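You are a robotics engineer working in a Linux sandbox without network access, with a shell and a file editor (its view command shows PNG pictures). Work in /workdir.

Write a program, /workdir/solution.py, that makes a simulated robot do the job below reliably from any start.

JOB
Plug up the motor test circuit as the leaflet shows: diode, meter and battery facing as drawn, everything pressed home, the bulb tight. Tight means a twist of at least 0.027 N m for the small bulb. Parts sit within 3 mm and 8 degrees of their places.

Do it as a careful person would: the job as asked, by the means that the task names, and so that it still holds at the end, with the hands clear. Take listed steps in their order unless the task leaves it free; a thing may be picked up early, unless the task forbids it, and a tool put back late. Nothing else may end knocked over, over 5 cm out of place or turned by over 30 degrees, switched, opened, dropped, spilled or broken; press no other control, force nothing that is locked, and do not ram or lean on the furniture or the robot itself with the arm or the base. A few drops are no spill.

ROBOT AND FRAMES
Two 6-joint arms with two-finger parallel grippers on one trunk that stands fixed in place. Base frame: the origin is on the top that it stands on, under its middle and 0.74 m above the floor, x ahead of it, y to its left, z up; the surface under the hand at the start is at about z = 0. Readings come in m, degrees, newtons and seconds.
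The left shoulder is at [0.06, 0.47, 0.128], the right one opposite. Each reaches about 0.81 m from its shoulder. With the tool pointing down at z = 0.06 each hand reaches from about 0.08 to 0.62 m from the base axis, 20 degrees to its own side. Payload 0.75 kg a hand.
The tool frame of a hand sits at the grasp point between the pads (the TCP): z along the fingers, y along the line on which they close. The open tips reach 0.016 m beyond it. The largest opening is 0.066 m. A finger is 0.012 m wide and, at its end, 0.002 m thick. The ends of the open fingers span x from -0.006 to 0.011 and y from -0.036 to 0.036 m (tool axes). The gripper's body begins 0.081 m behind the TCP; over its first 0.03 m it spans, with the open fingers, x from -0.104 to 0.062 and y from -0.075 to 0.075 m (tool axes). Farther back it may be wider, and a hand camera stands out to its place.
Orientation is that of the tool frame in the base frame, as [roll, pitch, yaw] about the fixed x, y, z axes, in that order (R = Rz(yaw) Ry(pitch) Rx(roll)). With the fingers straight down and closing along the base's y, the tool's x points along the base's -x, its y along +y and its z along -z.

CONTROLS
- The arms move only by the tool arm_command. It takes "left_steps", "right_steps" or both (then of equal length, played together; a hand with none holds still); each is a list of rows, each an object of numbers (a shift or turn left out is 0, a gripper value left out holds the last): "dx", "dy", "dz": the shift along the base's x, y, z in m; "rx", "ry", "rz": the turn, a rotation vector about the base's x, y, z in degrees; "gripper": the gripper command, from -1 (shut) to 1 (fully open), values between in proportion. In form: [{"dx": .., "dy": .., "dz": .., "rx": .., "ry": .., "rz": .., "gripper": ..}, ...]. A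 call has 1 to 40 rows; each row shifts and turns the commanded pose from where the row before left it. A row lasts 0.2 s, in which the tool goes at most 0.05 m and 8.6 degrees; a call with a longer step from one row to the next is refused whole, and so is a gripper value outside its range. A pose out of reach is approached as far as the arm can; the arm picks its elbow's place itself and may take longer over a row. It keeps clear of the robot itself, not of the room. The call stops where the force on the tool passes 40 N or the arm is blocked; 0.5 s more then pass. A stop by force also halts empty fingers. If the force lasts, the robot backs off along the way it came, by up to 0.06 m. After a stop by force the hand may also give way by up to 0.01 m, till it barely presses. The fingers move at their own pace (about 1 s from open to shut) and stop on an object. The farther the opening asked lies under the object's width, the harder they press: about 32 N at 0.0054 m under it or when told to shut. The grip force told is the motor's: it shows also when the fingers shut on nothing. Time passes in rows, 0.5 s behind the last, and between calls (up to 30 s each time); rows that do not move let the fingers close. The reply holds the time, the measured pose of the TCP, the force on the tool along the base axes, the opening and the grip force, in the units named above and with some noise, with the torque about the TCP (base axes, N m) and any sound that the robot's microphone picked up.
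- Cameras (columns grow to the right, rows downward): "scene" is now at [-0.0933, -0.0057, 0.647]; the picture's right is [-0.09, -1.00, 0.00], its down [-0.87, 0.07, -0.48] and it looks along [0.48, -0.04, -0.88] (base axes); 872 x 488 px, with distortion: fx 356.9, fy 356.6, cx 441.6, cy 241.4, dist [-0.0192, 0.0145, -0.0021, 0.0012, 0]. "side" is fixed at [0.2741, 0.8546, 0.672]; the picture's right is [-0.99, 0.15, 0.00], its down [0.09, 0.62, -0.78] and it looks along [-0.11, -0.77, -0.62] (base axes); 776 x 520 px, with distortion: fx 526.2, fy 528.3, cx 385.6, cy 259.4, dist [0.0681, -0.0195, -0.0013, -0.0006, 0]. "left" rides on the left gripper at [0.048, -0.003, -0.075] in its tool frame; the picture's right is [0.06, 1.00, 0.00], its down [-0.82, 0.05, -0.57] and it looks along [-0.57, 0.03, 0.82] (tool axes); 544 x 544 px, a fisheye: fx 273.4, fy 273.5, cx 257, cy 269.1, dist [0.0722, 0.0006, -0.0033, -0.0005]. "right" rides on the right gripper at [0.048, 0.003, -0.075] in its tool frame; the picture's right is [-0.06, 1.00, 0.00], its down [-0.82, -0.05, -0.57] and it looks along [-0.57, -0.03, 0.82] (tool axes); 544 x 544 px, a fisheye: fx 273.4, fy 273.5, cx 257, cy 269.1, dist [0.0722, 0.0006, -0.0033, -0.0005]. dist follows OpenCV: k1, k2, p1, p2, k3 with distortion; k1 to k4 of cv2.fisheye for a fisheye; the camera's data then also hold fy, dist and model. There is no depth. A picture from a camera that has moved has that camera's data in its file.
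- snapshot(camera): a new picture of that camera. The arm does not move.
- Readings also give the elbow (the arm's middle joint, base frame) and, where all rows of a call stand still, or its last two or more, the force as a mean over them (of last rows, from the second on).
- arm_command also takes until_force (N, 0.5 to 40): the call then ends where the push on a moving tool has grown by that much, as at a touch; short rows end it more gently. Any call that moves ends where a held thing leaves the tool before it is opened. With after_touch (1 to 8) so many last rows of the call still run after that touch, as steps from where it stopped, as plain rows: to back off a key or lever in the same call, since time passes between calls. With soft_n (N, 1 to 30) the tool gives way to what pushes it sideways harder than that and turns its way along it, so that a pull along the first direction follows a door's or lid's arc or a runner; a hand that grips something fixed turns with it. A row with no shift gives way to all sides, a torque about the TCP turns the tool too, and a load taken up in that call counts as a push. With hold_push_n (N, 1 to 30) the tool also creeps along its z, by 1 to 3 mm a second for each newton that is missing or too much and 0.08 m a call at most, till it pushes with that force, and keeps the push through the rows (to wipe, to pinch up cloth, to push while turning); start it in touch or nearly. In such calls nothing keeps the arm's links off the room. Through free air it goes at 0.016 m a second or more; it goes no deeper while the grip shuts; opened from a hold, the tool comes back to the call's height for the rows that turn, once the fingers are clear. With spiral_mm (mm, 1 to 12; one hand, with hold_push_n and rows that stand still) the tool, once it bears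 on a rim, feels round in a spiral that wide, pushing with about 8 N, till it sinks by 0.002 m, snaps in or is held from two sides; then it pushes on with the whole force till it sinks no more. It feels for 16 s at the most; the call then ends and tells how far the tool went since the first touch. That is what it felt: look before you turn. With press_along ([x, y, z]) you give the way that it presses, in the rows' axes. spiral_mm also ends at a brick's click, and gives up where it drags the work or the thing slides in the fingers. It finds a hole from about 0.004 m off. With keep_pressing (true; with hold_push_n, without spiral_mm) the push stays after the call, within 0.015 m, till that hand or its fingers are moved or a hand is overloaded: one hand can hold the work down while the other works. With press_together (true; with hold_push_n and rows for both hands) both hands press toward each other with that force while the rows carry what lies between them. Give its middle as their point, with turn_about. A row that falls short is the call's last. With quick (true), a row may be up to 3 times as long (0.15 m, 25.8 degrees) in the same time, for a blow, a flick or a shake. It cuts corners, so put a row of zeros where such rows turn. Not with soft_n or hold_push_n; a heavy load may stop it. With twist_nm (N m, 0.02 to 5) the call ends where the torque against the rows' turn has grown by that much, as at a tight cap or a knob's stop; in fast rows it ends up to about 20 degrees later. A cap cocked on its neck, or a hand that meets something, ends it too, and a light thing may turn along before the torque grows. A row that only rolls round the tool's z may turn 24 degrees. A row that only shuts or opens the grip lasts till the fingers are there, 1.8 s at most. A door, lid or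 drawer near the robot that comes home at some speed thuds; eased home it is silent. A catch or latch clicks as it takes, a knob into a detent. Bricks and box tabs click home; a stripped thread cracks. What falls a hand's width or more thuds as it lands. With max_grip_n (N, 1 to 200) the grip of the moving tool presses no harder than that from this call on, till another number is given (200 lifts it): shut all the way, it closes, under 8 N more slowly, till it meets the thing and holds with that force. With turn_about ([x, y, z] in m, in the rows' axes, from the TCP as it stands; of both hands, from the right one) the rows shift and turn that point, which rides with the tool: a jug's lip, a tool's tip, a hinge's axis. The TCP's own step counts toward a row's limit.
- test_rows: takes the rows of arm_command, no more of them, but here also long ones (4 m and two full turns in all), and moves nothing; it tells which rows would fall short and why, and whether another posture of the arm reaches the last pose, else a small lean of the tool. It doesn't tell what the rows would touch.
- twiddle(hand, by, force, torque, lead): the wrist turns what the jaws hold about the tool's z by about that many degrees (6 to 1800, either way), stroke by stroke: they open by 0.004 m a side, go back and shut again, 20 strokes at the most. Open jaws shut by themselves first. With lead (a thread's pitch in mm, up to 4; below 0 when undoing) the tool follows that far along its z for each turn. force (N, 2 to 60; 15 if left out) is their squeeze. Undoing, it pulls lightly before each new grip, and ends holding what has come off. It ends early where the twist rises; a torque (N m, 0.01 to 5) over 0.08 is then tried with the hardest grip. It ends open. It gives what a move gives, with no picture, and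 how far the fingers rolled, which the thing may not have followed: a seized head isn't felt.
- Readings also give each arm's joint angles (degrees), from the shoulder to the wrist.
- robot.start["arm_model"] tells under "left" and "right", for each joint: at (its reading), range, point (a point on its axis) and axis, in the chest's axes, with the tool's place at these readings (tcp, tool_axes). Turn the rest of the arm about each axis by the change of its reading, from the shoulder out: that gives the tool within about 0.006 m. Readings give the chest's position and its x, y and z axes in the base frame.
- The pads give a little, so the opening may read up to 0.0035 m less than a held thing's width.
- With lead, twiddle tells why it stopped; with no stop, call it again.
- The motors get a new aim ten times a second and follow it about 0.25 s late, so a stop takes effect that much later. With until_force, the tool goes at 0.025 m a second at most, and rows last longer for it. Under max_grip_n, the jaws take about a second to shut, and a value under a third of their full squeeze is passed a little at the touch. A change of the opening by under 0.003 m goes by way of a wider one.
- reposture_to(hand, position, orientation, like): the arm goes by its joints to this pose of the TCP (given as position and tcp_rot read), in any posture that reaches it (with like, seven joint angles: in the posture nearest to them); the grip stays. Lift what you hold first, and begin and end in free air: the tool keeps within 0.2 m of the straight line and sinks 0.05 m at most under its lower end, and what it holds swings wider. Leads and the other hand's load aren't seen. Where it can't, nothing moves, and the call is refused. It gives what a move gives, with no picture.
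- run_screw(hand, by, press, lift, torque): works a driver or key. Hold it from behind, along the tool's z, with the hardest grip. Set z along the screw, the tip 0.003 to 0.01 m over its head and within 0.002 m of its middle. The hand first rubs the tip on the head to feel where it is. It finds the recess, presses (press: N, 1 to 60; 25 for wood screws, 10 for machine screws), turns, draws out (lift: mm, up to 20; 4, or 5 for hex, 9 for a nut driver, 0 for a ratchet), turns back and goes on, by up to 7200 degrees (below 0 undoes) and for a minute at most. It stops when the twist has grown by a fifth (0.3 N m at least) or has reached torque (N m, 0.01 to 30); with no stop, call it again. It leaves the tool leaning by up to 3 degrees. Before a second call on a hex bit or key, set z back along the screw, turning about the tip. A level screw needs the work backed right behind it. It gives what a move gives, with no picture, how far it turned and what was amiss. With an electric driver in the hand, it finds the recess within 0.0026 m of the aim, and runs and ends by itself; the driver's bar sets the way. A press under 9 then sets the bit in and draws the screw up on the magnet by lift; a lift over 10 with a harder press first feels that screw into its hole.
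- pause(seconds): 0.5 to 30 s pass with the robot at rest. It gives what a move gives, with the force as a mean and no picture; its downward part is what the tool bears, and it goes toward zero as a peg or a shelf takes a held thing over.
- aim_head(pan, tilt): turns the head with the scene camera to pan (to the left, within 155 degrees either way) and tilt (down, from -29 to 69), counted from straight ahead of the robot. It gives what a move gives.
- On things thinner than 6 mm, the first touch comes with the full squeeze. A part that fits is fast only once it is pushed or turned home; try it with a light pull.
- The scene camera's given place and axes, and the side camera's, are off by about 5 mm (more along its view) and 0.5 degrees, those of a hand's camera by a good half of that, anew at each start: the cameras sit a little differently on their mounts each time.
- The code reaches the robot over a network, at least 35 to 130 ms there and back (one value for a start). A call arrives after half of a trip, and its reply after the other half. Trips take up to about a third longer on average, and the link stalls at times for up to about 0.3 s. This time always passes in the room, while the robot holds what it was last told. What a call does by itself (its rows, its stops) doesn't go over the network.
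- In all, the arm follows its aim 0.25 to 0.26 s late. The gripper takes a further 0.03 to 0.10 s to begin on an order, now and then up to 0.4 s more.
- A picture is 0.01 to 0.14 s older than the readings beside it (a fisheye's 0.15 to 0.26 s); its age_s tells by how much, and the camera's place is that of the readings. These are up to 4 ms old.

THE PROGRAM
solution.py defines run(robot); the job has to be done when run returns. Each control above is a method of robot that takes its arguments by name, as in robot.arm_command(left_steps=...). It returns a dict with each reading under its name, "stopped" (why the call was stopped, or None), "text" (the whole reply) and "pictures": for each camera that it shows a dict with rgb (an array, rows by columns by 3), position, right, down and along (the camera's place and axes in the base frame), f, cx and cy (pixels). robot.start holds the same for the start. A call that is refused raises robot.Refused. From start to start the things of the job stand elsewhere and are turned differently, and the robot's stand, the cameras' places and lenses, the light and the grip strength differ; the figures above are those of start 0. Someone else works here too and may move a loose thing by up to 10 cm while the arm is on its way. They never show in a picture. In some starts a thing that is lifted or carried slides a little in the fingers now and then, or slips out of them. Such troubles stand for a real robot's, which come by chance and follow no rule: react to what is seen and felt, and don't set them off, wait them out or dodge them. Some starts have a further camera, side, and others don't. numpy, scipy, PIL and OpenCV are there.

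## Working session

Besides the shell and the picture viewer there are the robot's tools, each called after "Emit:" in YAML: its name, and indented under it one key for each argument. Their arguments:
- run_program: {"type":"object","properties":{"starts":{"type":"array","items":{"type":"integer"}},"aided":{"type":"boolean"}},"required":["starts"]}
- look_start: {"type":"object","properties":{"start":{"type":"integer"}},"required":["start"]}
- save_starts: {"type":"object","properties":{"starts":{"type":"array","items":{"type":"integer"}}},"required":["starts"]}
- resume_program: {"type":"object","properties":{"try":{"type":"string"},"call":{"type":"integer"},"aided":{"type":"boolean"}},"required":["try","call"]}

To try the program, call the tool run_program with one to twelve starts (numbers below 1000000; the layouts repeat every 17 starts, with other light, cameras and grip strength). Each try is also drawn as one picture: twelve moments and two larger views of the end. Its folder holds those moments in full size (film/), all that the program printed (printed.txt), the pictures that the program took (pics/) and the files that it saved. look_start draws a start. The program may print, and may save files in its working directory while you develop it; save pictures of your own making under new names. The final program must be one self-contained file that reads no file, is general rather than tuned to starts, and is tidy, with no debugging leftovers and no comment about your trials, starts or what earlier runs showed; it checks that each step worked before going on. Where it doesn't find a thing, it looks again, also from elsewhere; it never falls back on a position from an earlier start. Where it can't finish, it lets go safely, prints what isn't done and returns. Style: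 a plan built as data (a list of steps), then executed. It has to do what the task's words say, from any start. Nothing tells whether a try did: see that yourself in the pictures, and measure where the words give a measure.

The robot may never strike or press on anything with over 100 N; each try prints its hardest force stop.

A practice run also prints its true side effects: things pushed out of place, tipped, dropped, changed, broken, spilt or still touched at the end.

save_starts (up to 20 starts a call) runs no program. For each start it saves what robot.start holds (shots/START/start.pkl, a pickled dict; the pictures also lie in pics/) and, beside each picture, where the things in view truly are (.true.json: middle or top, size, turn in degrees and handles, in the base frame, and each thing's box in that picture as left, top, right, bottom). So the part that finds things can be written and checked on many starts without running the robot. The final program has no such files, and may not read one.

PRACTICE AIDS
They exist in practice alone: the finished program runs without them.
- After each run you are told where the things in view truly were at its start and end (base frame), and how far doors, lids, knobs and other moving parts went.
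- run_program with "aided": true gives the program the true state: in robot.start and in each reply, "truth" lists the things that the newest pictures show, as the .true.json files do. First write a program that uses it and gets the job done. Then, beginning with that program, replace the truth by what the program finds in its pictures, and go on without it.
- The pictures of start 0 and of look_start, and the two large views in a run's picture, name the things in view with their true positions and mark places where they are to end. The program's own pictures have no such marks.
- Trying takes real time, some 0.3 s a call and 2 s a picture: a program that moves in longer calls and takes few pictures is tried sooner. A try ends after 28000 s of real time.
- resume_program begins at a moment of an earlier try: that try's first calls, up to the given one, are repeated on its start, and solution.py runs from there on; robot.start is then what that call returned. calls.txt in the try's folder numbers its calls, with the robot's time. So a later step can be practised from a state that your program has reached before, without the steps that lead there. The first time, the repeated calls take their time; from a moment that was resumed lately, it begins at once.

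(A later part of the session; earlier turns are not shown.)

```bash
cd /workdir/dev; cat src/50_arm.py src/55_calib.py src/58_survey.py
```

```text
# ---------------------------------------------------------------- the arms

UPPER_ARM, FOREARM, WRIST, BEND = 0.30585, 0.3, 0.1999, 11.227 * DEG
LOWEST = np.array([-170, -95, 28, -168, 15, -168]) * DEG
HIGHEST = np.array([170, 67, 160, 168, 120, 168]) * DEG
# How far the command must lead each joint to overcome its friction; then, for each metre of
# lever that the arm's weight has on the joint, how much that lead grows and how far the joint sags.
PLAY = np.array([0.13, 0.55, 0.4, 0.12, 0.17, 0.18]) * DEG
BINDING = np.array([0, 0.9, 0, 0, 0, 0]) * DEG
SAG = np.array([0, 2.2, 1.4, 6.0, 1.15, 0]) * DEG
STIFFNESS = np.array([65, 70, 300, 20, 80, 6])


def given_camera(picture):
    return pose(axes_from(picture["along"], np.array(picture["down"])), picture["position"])


class Arm:
    """The geometry of an arm with its calibration, and its state as last read."""

    def __init__(self, hand, start):
        self.hand, self.side = hand, 1 if hand == "right" else -1
        self.shoulder = np.array([0.06, -0.47 * self.side, 0.128])
        self.base, self.offsets = np.eye(4), np.zeros(6)
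        self.mount = inverse(self.given_tool(start)) @ given_camera(start["pictures"][hand])
        self.eye, self.white = self.mount, np.full(3, 200.0)
        self.q = self.aim = self.solve(self.given_tool(start))
        self.load, self.grasp, self.pressing = None, None, False
        self.read(start)

    def given_tool(self, reply):
        rotation = Rotation.from_euler("xyz", reply[self.hand + "_tcp_rot"], degrees=True)
        return pose(rotation.as_matrix(), reply[self.hand + "_position"])

    def read(self, reply):
        self.note(self.given_tool(reply))
        self.opening, self.squeeze = reply[self.hand + "_opening"], reply[self.hand + "_grasp_force"]
        self.force = self.base[:3, :3] @ reply[self.hand + "_force"]

    def note(self, given_tool):
        self.q = self.solve(given_tool)
        if not self.pressing:
            self.aim = self.q + np.clip(self.aim - self.q, -self.play(self.q), self.play(self.q))

    def links(self, q):
        """The poses of upper arm, forearm and tool in the robot's base frame."""
        q = np.moveaxis(q, -1, 0)
        upper = shift(self.shoulder) @ about(Z, self.side * q[0]) @ about(Y, q[1] + BEND)
        fore = upper @ shift(UPPER_ARM * Z) @ about(Y, q[2] - BEND)
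        wrist = fore @ shift(FOREARM * Z) @ about(Z, self.side * q[3]) @ about(Y, q[4]) @ about(Z, self.side * q[5])
        return upper, fore, wrist @ shift(WRIST * Z)

    def solve(self, tools):
        """The joint angles for these tool poses in the robot's base frame."""
        x, y, z = np.moveaxis(tools[..., :3, 3] - WRIST * tools[..., :3, 2] - self.shoulder, -1, 0)
        heading = np.arctan2(y, x)
        bend = np.arccos(np.clip((x * x + y * y + z * z - UPPER_ARM ** 2 - FOREARM ** 2) / (2 * UPPER_ARM * FOREARM), -1, 1))
        lean = np.arctan2(np.hypot(x, y), z) - np.arctan2(FOREARM * np.sin(bend), UPPER_ARM + FOREARM * np.cos(bend))
        w = about(Y, -lean - bend) @ about(Z, -heading) @ tools
        return np.stack([self.side * heading, lean - BEND, bend + BEND, self.side * np.arctan2(w[..., 1, 2], w[..., 0, 2]),
                         np.arccos(np.clip(w[..., 2, 2], -1, 1)), self.side * np.arctan2(w[..., 2, 1], -w[..., 2, 0])], -1)

    def tool_at(self, q):
        return self.base @ self.links(q + self.offsets)[2]

    def joints_for(self, tools):
        return self.solve(inverse(self.base) @ tools) - self.offsets

    @property
    def tool(self):
        return self.tool_at(self.q)

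    def strain(self, tools):
        """A cost that grows as these poses come near the limits of the joints; infinite beyond them."""
        q = self.joints_for(tools)
        room = np.minimum(q - LOWEST, HIGHEST - q) / (np.array([20, 10, 20, 20, 15, 15]) * DEG)
        return np.where(room.min(-1) > 0, np.sum(np.maximum(1 - room, 0) ** 2, -1), np.inf)

    def cloud(self, q):
        """Points on the forearm, the hand and its load at each of these joint angles."""
        _, fore, tool = (self.base @ link for link in self.links(q + self.offsets))
        points = [hand_cloud(self.opening)[::4]] + ([apply(self.load.place, self.load.kind.body.corners[::3])] if self.load else [])
        return np.concatenate([apply(fore, LIMB.cloud[::2]), apply(tool, np.vstack(points))], -2)

    def solid(self, q, loaded=True):
        upper, fore, tool = (self.base @ link for link in self.links(q + self.offsets))
        load = [self.load.kind.body.at(tool @ self.load.place)] if self.load and loaded else []
        return joined([LIMB.at(upper), LIMB.at(fore), hand_solid(self.opening).at(tool), *load])

    def give(self, force):
        """How far the command must lead the soft joints for the tool to exert this force."""
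        return (self.tool_at(self.q + 1e-5 * np.eye(6)) - self.tool)[:, :3, 3] / 1e-5 @ force / STIFFNESS

    def levers(self, q):
        _, fore, tool = self.links(q + 1e-5 * np.eye(7, 6))
        heights = tool[:, 2, 3] - 0.12 * tool[:, 2, 2] + 0.8 * fore[:, 2, 3]
        return (heights[6] - heights[:6]) / 1e-5

    def play(self, q):
        return PLAY + BINDING * np.abs(self.levers(q))

    def command(self, aim):
        """The commanded pose under which the joints sag to the aim."""
        return self.links(aim - SAG * self.levers(aim))[2]

    def slacken(self):
        """Notes that the robot has made the measured pose the commanded one."""
        self.aim, self.pressing = self.q + SAG * self.levers(self.q), False

    def rows_to(self, aim):
        a, b = self.command(self.aim), self.command(aim)
        count = int(max(distance(a, b) / 0.049, angle(a, b) / (8.5 * DEG))) + 1
        step = np.r_[b[:3, 3] - a[:3, 3], turn_vector(b @ inverse(a)) / DEG] / count
        self.aim = aim
        return [dict(zip(("dx", "dy", "dz", "rx", "ry", "rz"), step.tolist())) for _ in range(count)]

    def rows_along(self, path):
        """Rows that take the joints along a path; each joint is led by its play."""
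        rows = []
        for last, q in zip([self.q, *path], path):
            rows += self.rows_to(q + np.where(np.abs(q - last) > 0.02 * DEG, np.sign(q - last) * self.play(q), self.aim - last))
        return rows


def eased(count):
    """Shares of a way for so many rows, with a gentle start and end."""
    steps = np.r_[0.5, np.ones(count), 0.5, 0.2]
    return np.cumsum(steps) / steps.sum()


class Rig:
    """The robot's controls, in terms of the bench frame."""

    def __init__(self, robot):
        self.robot = robot
        self.arms = [Arm(hand, robot.start) for hand in HANDS]

    def other(self, arm):
        return self.arms[arm is self.arms[0]]

    def call(self, control, **arguments):
        try:
            reply = getattr(self.robot, control)(**arguments)
        except self.robot.Refused as refusal:
            raise Setback(f"{control} was refused: {refusal}") from refusal
        for arm in self.arms:
            arm.read(reply)
        return reply

    def play(self, arm, rows, **options):
        for first in range(0, len(rows), 40):
            reply = self.call("arm_command", **{arm.hand + "_steps": rows[first:first + 40]}, **options)
            if reply["stopped"] or "out of reach" in reply["text"]:
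                arm.slacken()
                raise Setback(f"the {arm.hand} arm was stopped: {reply['stopped'] or 'out of reach'}")
        return reply

    def run_along(self, arm, path):
        rows = arm.rows_along(path)
        lead = arm.aim - path[-1]
        self.play(arm, rows)
        arm.aim = arm.q + lead

    def follow(self, arm, corners):
        """Moves the joints in straight lines through these joint angles, slowing down at each."""
        shares = np.linspace(0, 1, 9)[1:]
        fine = np.vstack([arm.q] + [a + shares[:, None] * (b - a) for a, b in zip([arm.q, *corners], corners)])
        tools = arm.tool_at(fine)
        rows = np.array([max(distance(a, b) / 0.045, angle(a, b) / (8 * DEG)) for a, b in zip(tools, tools[1:])])
        rows = np.r_[0, np.cumsum(rows + 0.3 * np.isin(np.arange(len(rows)) % 8, (0, 7)))]
        self.run_along(arm, np.array([np.interp(eased(int(rows[-1])) * rows[-1], rows, joint) for joint in fine.T]).T)

    def glide(self, arm, goal, pace=15 * MM):
        """Moves the tool in a straight line, by about the pace in each row."""
        start = arm.tool
        rows = max(distance(start, goal) / pace, angle(start, goal) / (6 * DEG))
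        tools = np.array([between(start, goal, share) for share in (eased(int(rows)) if rows > 0.7 else [1])])
        path = arm.joints_for(tools)
        if np.abs(np.diff([arm.q, *path], axis=0)).max() > 40 * DEG or path[:, 2].min() < BEND + DEG:
            raise Setback(f"the {arm.hand} arm cannot go there in a straight line")
        self.run_along(arm, path)

    def approach(self, arm, goal, way, distances=(12 * MM, 4 * MM, 0)):
        """Comes up to a pose along a direction, in stages of which each mends the error of the last."""
        for short in distances:
            self.glide(arm, shift(-short * way) @ goal, 10 * MM)

    def press(self, arm, goal, force):
        """Aims at a pose that the tool is near, and pushes with a force on top of that."""
        arm.pressing = True
        q = arm.joints_for(goal)
        start, aim = arm.aim, q + arm.give(force) + arm.play(q) * np.clip((q - arm.q) / (0.1 * DEG), -1, 1)
        count = int(distance(arm.links(start)[2], arm.links(aim)[2]) / (12 * MM)) + 1
        return self.play(arm, [row for share in np.arange(1, count + 1) / count for row in arm.rows_to(start + share * (aim - start))])

    def relax(self, arm):
        if arm.pressing:
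            self.press(arm, arm.tool, 0 * Z)
            arm.pressing = False

    def grip(self, arm, opening, force=200):
        self.play(arm, [{"gripper": float(np.clip(2 * opening / WIDEST - 1, -1, 1))}], max_grip_n=force)

    def look(self, arm):
        """A view from the camera of this hand."""
        picture = self.robot.snapshot(camera=arm.hand)["pictures"][arm.hand]
        arm.note(given_camera(picture) @ inverse(arm.mount))
        other = self.other(arm)
        blockers = [finger_solid(arm.opening).at(arm.tool), other.solid(other.q, loaded=False)]
        return View(picture, arm.tool @ arm.eye, arm.white, blockers)


# ---------------------------------------------------------------- calibration

RINGS = (SOCKETS.reshape(-1, 1, 3) + [9.5 * MM * Y, -9.5 * MM * Y]).reshape(-1, 3)
LANDMARKS = np.vstack([RINGS, (BLOCKS[:, None] + [9.5 * MM * Y, -9.5 * MM * Y]).reshape(-1, 3)])
# How far a camera may truly be from where the calibrated arm puts it.
WOBBLE = np.r_[[0.5 * MM] * 3, [0.12 * DEG] * 3]


def level_grid(centre, half_length, half_width, pitch):
    """Points on a level rectangle: x along the rows and y along the columns."""
    xs, ys = (np.arange(-round(half / pitch), round(half / pitch) + 1) * pitch for half in (half_length, half_width))
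    return lattice(xs, ys, [0]).reshape(len(xs), len(ys), 3) + centre


def drawing(points):
    """The print of the board and the holes of the blocks at these points, black being 1."""
    x, y = np.abs(points[..., 0]) / MM, np.abs(points[..., 1]) / MM
    row, socket = np.minimum(x, np.abs(x - 56)), np.abs(np.abs(y - 72) - 36)
    gaps = [np.hypot(row, socket - 9.5) - 4.1, np.maximum.reduce([row - 0.7, 9.5 - socket, y - 142]),
            np.maximum(np.abs(y - 142) - 0.7, x - 56),
            np.hypot(np.abs(np.abs(points[..., 0] / MM - 20) - 35) - 35, np.abs(np.abs(y - 275) - 45) - 9.5) - 2.2]
    return np.float32(np.clip(0.5 - np.min(gaps, 0), 0, 1))


def ink(view, points):
    """How much darker than its surroundings the picture is at each point of a level grid."""
    grey = np.float32(view.colours(points)[..., :2].mean(-1))
    size = 2 * round(6 * MM / np.linalg.norm(points[1, 0] - points[0, 0])) + 1
    paper = cv2.morphologyEx(cv2.GaussianBlur(grey, (0, 0), 1), cv2.MORPH_CLOSE,
                             cv2.getStructuringElement(cv2.MORPH_ELLIPSE, (size, size)))
    return np.float32(np.clip((1 - grey / np.maximum(paper, 0.01)) / 0.3, 0, 1) * (paper > 0.45 * np.percentile(paper, 90)))


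def best_match(image, pattern, method):
    """The shift of the pattern from the image's middle in rows and columns, and how well it matches there."""
    scores = cv2.matchTemplate(image, pattern, method)
    i, j = np.unravel_index(scores.argmax(), scores.shape)
    if not (0 < i < scores.shape[0] - 1 and 0 < j < scores.shape[1] - 1):
        return np.zeros(2), 0.0
    fine = [(a - c) / min(2 * (a - 2 * b + c), -1e-9) for a, b, c in (scores[i - 1:i + 2, j], scores[i, j - 1:j + 2])]
    return np.add([i, j], fine) - np.array(scores.shape) // 2, scores[i, j]


def find_board(view):
    """The bench frame, from a view with its camera in the robot's frame: a white oblong on a dark mat."""
    inside = np.abs(level_grid(0 * Z, 0.106, 0.166, 2 * MM)[..., :2]) < [0.09, 0.15]
    found = []
    for yaw in np.arange(-24, 25, 2) * DEG:
        frame = shift([0.33, 0, 0]) @ about(Z, yaw)
        points = apply(frame, level_grid(BOARD_TOP * Z, 0.34, 0.46, 2 * MM).reshape(-1, 3)).reshape(341, -1, 3)
        move, score = best_match(np.float32(view.colours(points).min(-1)), np.float32(inside.all(-1)), cv2.TM_CCOEFF_NORMED)
        found.append((score, frame @ shift([*move * 2 * MM, 0])))
    score, frame = max(found, key=lambda item: item[0])
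    return frame if score > 0.55 else None


def board_white(view):
    points = level_grid(BOARD_TOP * Z, 0.08, 0.14, 0.01).reshape(-1, 3)
    return sample(view.rgb, view.pixels(points[view.shows(points)]))


def spot_landmarks(view, reach):
    """The landmarks that the view shows within the reach of where they should be, and their pixels."""
    pitch, found = 0.5 * MM, []
    for point in LANDMARKS[np.linalg.norm(LANDMARKS - view.eye, axis=1) < 0.3]:
        half = 7 * MM if point[2] == RINGS[0, 2] else 5 * MM
        if view.shows(level_grid(point, half, half, half).reshape(-1, 3)).all():
            move, score = best_match(ink(view, level_grid(point, half + reach, half + reach, pitch)),
                                     drawing(level_grid(point, half, half, pitch)), cv2.TM_CCOEFF_NORMED)
            if score > 0.8:
                found.append(np.r_[point, view.pixels(point + [*move * pitch, 0])])
    found = np.reshape(found, (-1, 5))
    return found[:, :3], found[:, 3:]


def placed(view, camera):
    other = copy.copy(view)
    other.camera = camera
    other.blockers = [solid.at(camera @ inverse(view.camera)) for solid in view.blockers]
    return other


def registered(view, reaches, doubt):
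    """The view with its camera put where the landmarks show it to be, and those landmarks."""
    better = view
    for reach in reaches:
        points, pixels = spot_landmarks(better, reach)

        def misses(vector):
            return np.r_[(view.pixels(points, view.camera @ nudge(vector)) - pixels).ravel() / 0.3, vector / doubt]
        better = placed(view, view.camera @ nudge(least_squares(misses, np.zeros(6), loss="soft_l1", x_scale=doubt).x))
    good = np.linalg.norm(better.pixels(points) - pixels, axis=1) < 1.0
    return better, points[good], pixels[good]


def roughly_registered(view):
    """The view with its camera shifted so that the print of the whole board falls into place."""
    seen, meant = ink(view, level_grid(BOARD_TOP * Z, 0.14, 0.2, MM)), drawing(level_grid(BOARD_TOP * Z, 0.09, 0.15, MM))
    move, _ = best_match(cv2.GaussianBlur(seen, (0, 0), 2.5), cv2.GaussianBlur(meant, (0, 0), 2.5), cv2.TM_CCORR)
    return placed(view, shift([*-move * MM, 0]) @ view.camera)


def spot_fingertips(arm, views):
    """The outer corners of the open fingertips in the tool's frame, and their pixels."""
    view = placed(views[0], arm.eye)
    view.rgb = np.max([v.rgb for v in views], 0)
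    points, pixels = [], []
    for side in (-1, 1):
        corner = TIP + TIP_WIDTH / 2 * X + side * arm.opening / 2 * Y
        grid = level_grid(corner, 9 * MM, 9 * MM, 0.2 * MM)[:, ::side]
        light = view.colours(grid).mean(-1) ** 2.2
        i, j = np.indices((41, 41)) - 20
        wedge = np.float32(np.clip(np.maximum(-j, i + 0.2 * j) / 2 + 0.5, 0, 1))
        move, score = best_match(np.float32(np.minimum(light, 0.5)), wedge, cv2.TM_CCOEFF_NORMED)
        if score > 0.8:
            points.append(corner)
            pixels.append(view.pixels(corner + 0.2 * MM * np.array([move[0], side * move[1], 0])))
    return np.reshape(points, (-1, 3)), np.reshape(pixels, (-1, 2))


class Calibration:
    """Fits an arm's stand, the offsets of its joints and the mount of its camera to what that sees."""
    DOUBT = np.r_[0.012, 0.012, 0.0015, [0.005] * 3, 0.04, 0.015, 0.015, [0.04] * 3, [3 * MM] * 3, [0.005] * 3]

    def __init__(self, arm, stand):
        self.arm, self.stand = arm, stand
        self.values, self.sightings = np.zeros(len(self.DOUBT)), []
        self.adopt(self.values)

    def adopt(self, values):
        arm = self.arm
        arm.base = self.stand @ shift(arm.shoulder) @ nudge(values[:6]) @ shift(-arm.shoulder)
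        arm.offsets, arm.eye = values[6:12], arm.mount @ nudge(values[12:])

    def add(self, q, view, points, pixels):
        """Takes in landmarks seen at these joint angles, or, with none, points of the hand itself."""
        if len(points):
            slopes = np.array([(view.pixels(points, view.camera @ nudge(step)) - view.pixels(points)).ravel()
                               for step in np.diag(WOBBLE * (q is not None))])
            weights = inverse(np.linalg.cholesky(slopes.T @ slopes + 0.4 ** 2 * np.eye(pixels.size)))
            self.sightings.append((q, view, points, pixels, weights))
            self.values = least_squares(self.misses, self.values, x_scale=self.DOUBT, method="lm", ftol=1e-3).x
            self.adopt(self.values)

    def misses(self, values):
        self.adopt(values)
        misses = [values / self.DOUBT]
        for q, view, points, pixels, weights in self.sightings:
            camera = self.arm.eye if q is None else self.arm.tool_at(q) @ self.arm.eye
            misses.append(weights @ (view.pixels(points, camera) - pixels).ravel())
        return np.concatenate(misses)


# ---------------------------------------------------------------- finding parts

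class Survey:
    """Pictures of the table laid flat on it and blended, to pick out the spots that have a part's colour."""
    PITCH = 2 * MM

    def __init__(self, views):
        self.points = level_grid(-0.02 * X, 0.3, 0.58, self.PITCH)
        shape = self.points.shape[:2]
        floors = np.max([top * (FIXTURE.gaps(self.points[::2, ::2] + (top - MM) * Z) < 0) for top in (12 * MM, BOARD_TOP)], 0)
        self.points[..., 2] = cv2.blur(cv2.resize(floors, shape[::-1]), (5, 5)) + 14 * MM
        total, weights = np.zeros(self.points.shape), np.zeros(shape)
        for view in views:
            sight = view.eye - self.points
            sharpness = view.focus[0] * sight[..., 2] ** 2 / np.linalg.norm(sight, axis=-1) ** 3
            weight = view.grid_shows(self.points, 4) * sharpness ** 3
            total += weight[..., None] * view.colours(self.points)
            weights += weight
        self.seen = weights > 0
        self.tone = tones(total / (weights[..., None] + 1))
        self.usual = commonness(self.tone, self.seen)

    def spots(self, kind):
        """Points that look like the part from afar, each with a score, the likeliest first."""
        odds = np.maximum.reduce([colour_odds(self.tone, self.usual, colour) for colour in kind.chief_colours[:1]])
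        odds = cv2.GaussianBlur(np.float32(np.maximum(odds + 1, 0) * self.seen), (0, 0), 1)
        filled = cv2.morphologyEx(odds, cv2.MORPH_CLOSE, np.ones((5, 5)))
        span = round((2 * kind.body.radius + 25 * MM) / self.PITCH)
        large = np.maximum(*[cv2.morphologyEx(filled, cv2.MORPH_OPEN, np.ones(bar)) for bar in ((1, span), (span, 1))])
        scores = cv2.GaussianBlur(np.maximum(odds - large, 0), (0, 0), 0.3 * kind.girth / self.PITCH)
        peaks = (scores >= cv2.dilate(scores, np.ones((11, 11)))) & (scores > 0.05)
        order = np.argsort(-scores[peaks])
        return self.points[peaks][order], scores[peaks][order]
```

```bash
cd /workdir/dev; cat src/60_space.py src/70_grasp.py
```

```text
# ---------------------------------------------------------------- getting about

# No loose part reaches above this level; the hands travel over it.
CLUTTER = Body(box(3000, 3000, -100, 66))
DOWN = about(Y, np.pi)


@dataclass(eq=False)
class Part:
    """A part and its pose: on the bench or, while it is held, in the tool's frame."""
    kind: Kind
    place: np.ndarray

    @property
    def core(self):
        return apply(self.place, self.kind.core)

    @property
    def solid(self):
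        return self.kind.body.at(self.place)


def parking(arm):
    return arm.base @ shift([0.27, -0.5 * arm.side, 0.28]) @ DOWN


class Space:
    """What stands on the bench, and ways for the arms that keep clear of it."""

    def __init__(self, rig, stand):
        self.rig = rig
        self.furniture = joined([BACKDROP, STANDS.at(stand)])
        self.loose, self.seated = [], []

    def obstacles(self, without=()):
        return joined([FIXTURE, self.furniture, *[p.solid for p in self.loose + self.seated if p not in without]])

    def skyline(self):
        return joined([CLUTTER, self.furniture, *[part.solid for part in self.seated]])

    def raised(self, arm, q):
        """These joint angles, or those that lift the hand straight up out of the clutter."""
        lift = CLUTTER.corners[:, 2].max() + 22 * MM - arm.cloud(q)[:, 2].min()
        return arm.joints_for(shift(lift * Z) @ arm.tool_at(q)) if lift > 5 * MM else q

    def way(self, arm, goal):
        """Joint angles through which the arm gets to the goal, or None."""
        other = self.rig.other(arm)
        obstacles = joined([self.skyline(), other.solid(other.q)])
        last = arm.joints_for(goal)
        start, end = self.raised(arm, arm.q), self.raised(arm, last)

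        def clear(a, b, shares=np.linspace(0, 1, 16)):
            cloud = arm.cloud(a + shares[:, None] * (b - a))
            gaps = obstacles.near(cloud.mean((0, 1)), np.ptp(cloud, axis=(0, 1)).max()).gaps(cloud).min(1)
            ends = np.minimum(gaps[0] + 30 * MM * shares, gaps[-1] + 30 * MM * (1 - shares))
            return np.all(gaps > np.minimum(15 * MM, 0.8 * ends - MM)) and gaps[1:-1].min() > 0

        detours = np.random.default_rng(0).normal(size=(80, 6)) * np.linspace(0.05, 0.6, 80)[:, None] * [1, 0.6, 0.6, 1, 0.6, 1]
        middles = np.clip((start + end) / 2 + detours, LOWEST, HIGHEST)
        ways = [[]] + [[arm.joints_for(shift(lift * Z) @ arm.tool_at(q)) for q in (start, end)] for lift in (0.04, 0.09)]
        for middle in ways + [[q] for q in middles]:
            corners = [start, *middle, end]
            if all(np.all((q >= LOWEST) & (q <= HIGHEST)) for q in middle) and all(map(clear, corners, corners[1:])):
                corners = [arm.q, *corners, last]
                return [b for a, b in zip(corners, corners[1:]) if b is not a]
        return None

    def travel(self, arm, goal):
        corners = self.way(arm, goal)
        if corners is None:
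            self.park(self.rig.other(arm))
            corners = self.way(arm, goal)
        if corners is None:
            raise Setback(f"no free way for the {arm.hand} arm")
        self.rig.follow(arm, corners)

    def park(self, arm):
        corners = self.way(arm, parking(arm)) if distance(arm.tool, parking(arm)) > 0.05 else None
        if corners:
            self.rig.follow(arm, corners)

    def viewpoints(self, arm, point):
        """Two tool poses, soon reached, from which the hand's camera sees the point from different sides."""
        leans = [np.eye(4), *about(X, [-0.3, 0.3]), *about(Y, [-0.5, -0.3, 0.25, 0.45])]
        tools = shift(point) @ products(about(Z, np.arange(12) * 30 * DEG), DOWN, leans, shift([-0.005, 0, -0.075]))
        lowest = apply(tools, finger_cloud(WIDEST)[::8])[..., 2].min(1)
        tools = shift(np.maximum(0.086 - lowest, 0)[:, None] * Z) @ tools
        obstacles = joined([self.furniture, *[part.solid for part in self.seated]])
        q = arm.joints_for(tools)
        eyes = (tools @ arm.eye)[:, :3, 3]
        hidden = [joined([FIXTURE, obstacles]).hits(eye, point[None], 4 * MM).min() < 0.85 for eye in eyes]
        costs = arm.strain(tools) + 2.0 * np.array(hidden) + 1.5 * (1 - unit(eyes - point)[:, 2])
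        costs[obstacles.gaps(apply(tools, hand_cloud(WIDEST)[::4])).min(1) < 18 * MM] = np.inf
        apart = np.arccos(np.clip(unit(eyes - point) @ unit(eyes - point).T, -1, 1))
        total = (costs + 0.15 * np.abs(q - arm.q).max(1))[:, None] + costs + 0.3 * np.abs(q[:, None] - q).max(2) \
            + 6 * np.maximum(36 * DEG - apart, 0)
        i, j = np.unravel_index(total.argmin(), total.shape)
        return total[i, j], [tools[i], tools[j]]

    def watchpoint(self, arm, point, busy):
        """A tool pose from which the camera sees a point from the side, past the solid of the busy arm."""
        tools = shift(point) @ products(about(Z, np.arange(24) * 15 * DEG), about(Y, np.array([105, 118, 131, 144]) * DEG),
                                        about(Z, np.arange(4) * np.pi / 2), shift([[-0.02, 0, -0.07], [-0.04, 0, -0.09]]))
        eyes = (tools @ arm.eye)[:, :3, 3]
        costs = arm.strain(tools) + 0.15 * np.abs(arm.joints_for(tools) - arm.q).max(1) \
            + 3 * np.abs(unit(eyes - point)[:, 2] - 0.4) + 10 * np.linalg.norm(eyes - point, axis=1)
        obstacles = joined([self.obstacles(), busy])
        targets = point + lattice([0], [-0.01, 0.01], [0, 0.02])
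        best = (np.inf, None)
        for i in np.argsort(costs):
            if costs[i] > best[0] or not np.isfinite(costs[i]):
                break
            hidden = np.mean(joined([busy, *[part.solid for part in self.seated]]).hits(eyes[i], targets, MM).min(1) < 1)
            if costs[i] + 3 * hidden < best[0] and obstacles.gaps(arm.cloud(arm.joints_for(tools[i]))).min() > 14 * MM:
                best = (costs[i] + 3 * hidden, tools[i])
        return best[1]


# ---------------------------------------------------------------- grasps and routes

PAD = lattice(np.arange(-8, 18.1, 1.0), [0], np.arange(-10, 15.6, 1.5)) * MM
PAD_DEPTH = -np.max((PAD + 0.2 * MM * Y) @ FINGERS[1].normals[:6].T - FINGERS[1].levels[:6], 1, initial=-1,
                    where=np.abs(FINGERS[1].normals[:6, 1]) < 0.5)
PAD, PAD_DEPTH = PAD[PAD_DEPTH > 0], PAD_DEPTH[PAD_DEPTH > 0]
PASS_COST = 2.0
PASS_GAPE = 5 * MM


@dataclass(eq=False)
class Grasp:
    """The tool's pose in the part's frame, the width held, the middle of the contact and a cost."""
    tool: np.ndarray
    width: float
    contact: np.ndarray
    cost: float = 0.0


@dataclass(eq=False)
class Hold:
    """An arm's grasp on a part in a given pose, and how far each finger opens from the part there."""
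    arm: Arm
    grasp: Grasp
    place: np.ndarray
    gape: float = PASS_GAPE
    cost: float = 0.0

    @property
    def tool(self):
        return self.place @ self.grasp.tool

    @property
    def opening(self):
        return min(self.grasp.width + 2 * self.gape, WIDEST)


def piece_grasps(kind, piece, closing):
    """The grasps that close on one piece of a part along one direction."""
    solid = Body(piece)
    width = np.ptp(solid.corners @ closing)
    sideways = np.sum(np.abs(solid.normals @ closing) > 0.99) and np.ptp(solid.corners[:, 0]) > 20 * MM
    offsets = lattice([-5, 0, 5] if sideways else [0], [0], [-7.5, -5, -2.5, 0, 3]) * MM - (TIP - 6 * MM * Z)
    facing = pose(axes_from(-Z if abs(closing[2]) < 0.5 else Y, closing), solid.middle)
    tools = products(facing, about(Y, np.arange(24) * 15 * DEG), about(Z, [0, np.pi]), shift(offsets))
    touching = np.maximum(*[solid.gaps(apply(tools, PAD + side * (width / 2 - 0.4 * MM) * Y)) for side in (-1, 1)]) < 0
    others = [Body(other).cloud[::3] for other in kind.body.pieces if other is not piece and np.ptp(other.rings[..., 2]) > MM]
    gaps = np.ones(len(tools))
    for opening in (width, width + 2 * PASS_GAPE) if others else ():
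        gaps = np.minimum(gaps, finger_solid(opening).gaps(apply(inverse(tools), np.vstack(others))).min(1))
    grasps = []
    for tool, touches, gap in zip(tools, touching, gaps):
        if touches.any() and PAD_DEPTH[touches].max() > 3 * MM and gap > 1.4 * MM:
            middle = PAD[touches].mean(0)
            spread = np.linalg.norm(PAD[touches] - middle, axis=1).mean()
            cost = 2 * max(1 - PAD_DEPTH[touches].max() / (7 * MM), 0) + max(1 - spread / (5.5 * MM), 0) \
                + np.linalg.norm(apply(tool, middle) - kind.core) / (30 * MM) + 0.5 * max(1 - gap / (4 * MM), 0)
            grasps.append(Grasp(tool, width, apply(tool, middle), cost))
    return grasps


@cache
def grasps_of(kind):
    closings = [X, Y] if kind.symmetry in (1, 2) else list(about(Z, np.arange(6) * 30 * DEG)[:, :3, 0])
    stout = [p for p in kind.body.pieces if np.ptp(p.rings, axis=(0, 1)).min() > 8 * MM and len(p.rings[0]) != 14]
    return [grasp for piece in stout for closing in closings for grasp in piece_grasps(kind, piece, closing)]


def tightness(gaps, least, ample):
    """A cost that is nil for ample gaps, grows as they narrow and is infinite under the least."""
    return np.where(gaps < least, np.inf, 2.5 * np.clip((ample - gaps) / (ample - least), 0, 1) ** 2)


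def bench_holds(arms, grasps, places, obstacles, most_lean=50 * DEG):
    """The holds, cheapest first, with which a part can be taken from or left at one of the places."""
    obstacles = obstacles.near(places[0][:3, 3], 0.25)
    close = obstacles.near(places[0][:3, 3], 0.1)
    holds = []
    for place in places:
        tools = place @ np.array([grasp.tool for grasp in grasps])
        leans = np.arccos(np.clip(-tools[:, 2, 2], -1, 1))
        strains = [np.max([arm.strain(t) for t in (tools, shift(0.06 * Z) @ tools, tools @ shift(-0.05 * Z))], 0) for arm in arms]
        for i in np.flatnonzero((leans < most_lean) & np.isfinite(strains).any(0)):
            grasp, tool = grasps[i], tools[i]
            cost = tightness(close.gaps(apply(tool, FINGERS[1].corners)).min(), -20 * MM, 0) \
                + tightness(obstacles.gaps(apply(tool, PALM.cloud[::3])).min(), 5 * MM, 20 * MM)
            gapes = np.array([0, 2.5, 4, 6.5]) * MM
            gaps = np.minimum.accumulate([close.gaps(apply(tool, finger_cloud(grasp.width + 2 * g))).min() for g in gapes])
            costs = tightness(gaps[1:], 1.2 * MM, 5 * MM) + [1.0, 0.3, 0]
            cost += costs.min() + 1.2 * (leans[i] / (45 * DEG)) ** 2
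            holds += [Hold(arm, grasp, place, gapes[1 + costs.argmin()], cost + strain[i])
                      for arm, strain in zip(arms, strains) if np.isfinite(cost + strain[i])]
    return sorted(holds, key=lambda hold: hold.cost + hold.grasp.cost)


def passing_costs(grasp, others):
    """How tight it is for a hand with this grasp and a hand with each of the others on the same part."""
    relative = inverse(grasp.tool) @ np.array([other.tool for other in others])
    widths = np.array([other.width for other in others])
    gaps = np.where(relative[:, 2, 2] < np.cos(55 * DEG), 1.0, -1.0)
    for width in set(widths):
        for extra, points in ((0, 9), (2 * PASS_GAPE, 2), (0, 2)):
            these = (widths == width) & (gaps > 2 * MM)
            for own, other, matrices in ((grasp.width, width, relative[these]), (width, grasp.width, inverse(relative[these]))):
                cloud = np.vstack([finger_cloud(other + extra)[::points], PALM.cloud[::3 * points]])
                found = hand_solid(own + extra).gaps(apply(matrices, cloud))
                found[:, -len(PALM.cloud[::3 * points]):] -= 4 * MM
                gaps[these] = np.minimum(gaps[these], found.min(1, initial=1))
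    return tightness(gaps, 2 * MM, 7 * MM)


MEETINGS = products(shift(lattice([-0.06, -0.01], [0], [0.19, 0.25])), about(Z, np.arange(-2, 3) * 18 * DEG),
                    about(X, np.arange(-2, 3) * 18 * DEG), about(Y, np.arange(24) * 15 * DEG))


def meeting(giver, held, taker, taken, skyline):
    """The cost and the part's pose of the best place for passing it from one grasp to the other."""
    left, right = (held, taken) if giver.hand == "left" else (taken, held)
    across = right.tool[:3, 2] - left.tool[:3, 2]
    frame = pose(axes_from(across, left.tool[:3, 2] + 0.01 * left.tool[:3, 0]), held.contact) @ about(X, np.pi / 2)
    places = MEETINGS @ inverse(frame)
    costs = np.zeros(len(places))
    for arm, grasp in ((giver, held), (taker, taken)):
        tools = places @ grasp.tool
        costs += np.maximum(arm.strain(tools), arm.strain(tools @ shift(-0.07 * Z)))
        costs += 0.25 * (1 + tools[:, 2, 2]) + 0.04 * np.abs(arm.joints_for(tools)[:, 3:]).sum(1)
    for i in np.argsort(costs)[:40]:
        tools = [places[i] @ grasp.tool @ shift(-back * Z) for grasp in (held, taken) for back in (0, 0.07)]
        if np.isfinite(costs[i]) and skyline.gaps(apply(np.array(tools), hand_cloud(WIDEST)[::4])).min() > 15 * MM:
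            return costs[i], places[i]
    return np.inf, None


def cheapest_route(kind, arms, starts, ends, skyline):
    """Holds that take a part from one of the starts to one of the ends, passing it twice at the most.

    The first is the start and the last the end; those between are where the other hand takes over.
    """
    def worth(hold):
        return hold.cost + hold.grasp.cost

    def other(arm):
        return arms[arm is arms[0]]

    def completed(chains):
        """Finds meeting places for the most promising chains: cost, start, grasps taken over and end."""
        for cost, start, grasps, end in sorted(chains, key=lambda chain: chain[0])[:14]:
            route = [start]
            for grasp in grasps:
                more, place = meeting(route[-1].arm, route[-1].grasp, other(route[-1].arm), grasp, skyline)
                route.append(Hold(other(route[-1].arm), grasp, place))
                cost += more
            yield cost, route + [end]

    routes = [(np.inf, None)]
    routes += [(worth(a) + b.cost, [a, b]) for a in starts for b in ends if a.arm is b.arm and a.grasp is b.grasp]
    for passes in (1, 2):
        chains = []
        for arm in arms:
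            firsts = [a for a in starts if a.arm is arm]
            lasts = [b for b in ends if (b.arm is arm) == (passes == 2)]
            if not (firsts and lasts) or worth(firsts[0]) + worth(lasts[0]) + passes * (PASS_COST + 0.5) > min(r[0] for r in routes):
                continue
            if passes == 1:
                for a in varied(firsts, 24):
                    costs = passing_costs(a.grasp, [b.grasp for b in lasts[:150]]) + [worth(b) for b in lasts[:150]]
                    chains += [(worth(a) + PASS_COST + costs[i], a, [lasts[i].grasp], lasts[i]) for i in np.argsort(costs)[:2]]
            else:
                middles = sorted(grasps_of(kind), key=lambda grasp: grasp.cost)[:600]
                firsts, lasts = varied(firsts, 6), varied(lasts, 6)
                tight = {hold: passing_costs(hold.grasp, middles) for hold in firsts + lasts}
                for a, b in itertools.product(firsts, lasts):
                    costs = tight[a] + tight[b] + [grasp.cost for grasp in middles]
                    chains.append((worth(a) + worth(b) + 2 * PASS_COST + costs.min(), a, [middles[costs.argmin()], b.grasp], b))
        routes += completed([chain for chain in chains if np.isfinite(chain[0])])
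    return min(routes, key=lambda route: route[0])


def varied(holds, count):
    """The cheapest of the holds, with those that are much like a cheaper one set back."""
    costs = [hold.cost + hold.grasp.cost + 0.25 * sum(angle(hold.grasp.tool, h.grasp.tool) < 20 * DEG for h in holds[:i])
             for i, hold in enumerate(holds[:100])]
    return [holds[i] for i in np.argsort(costs)[:count]]
```

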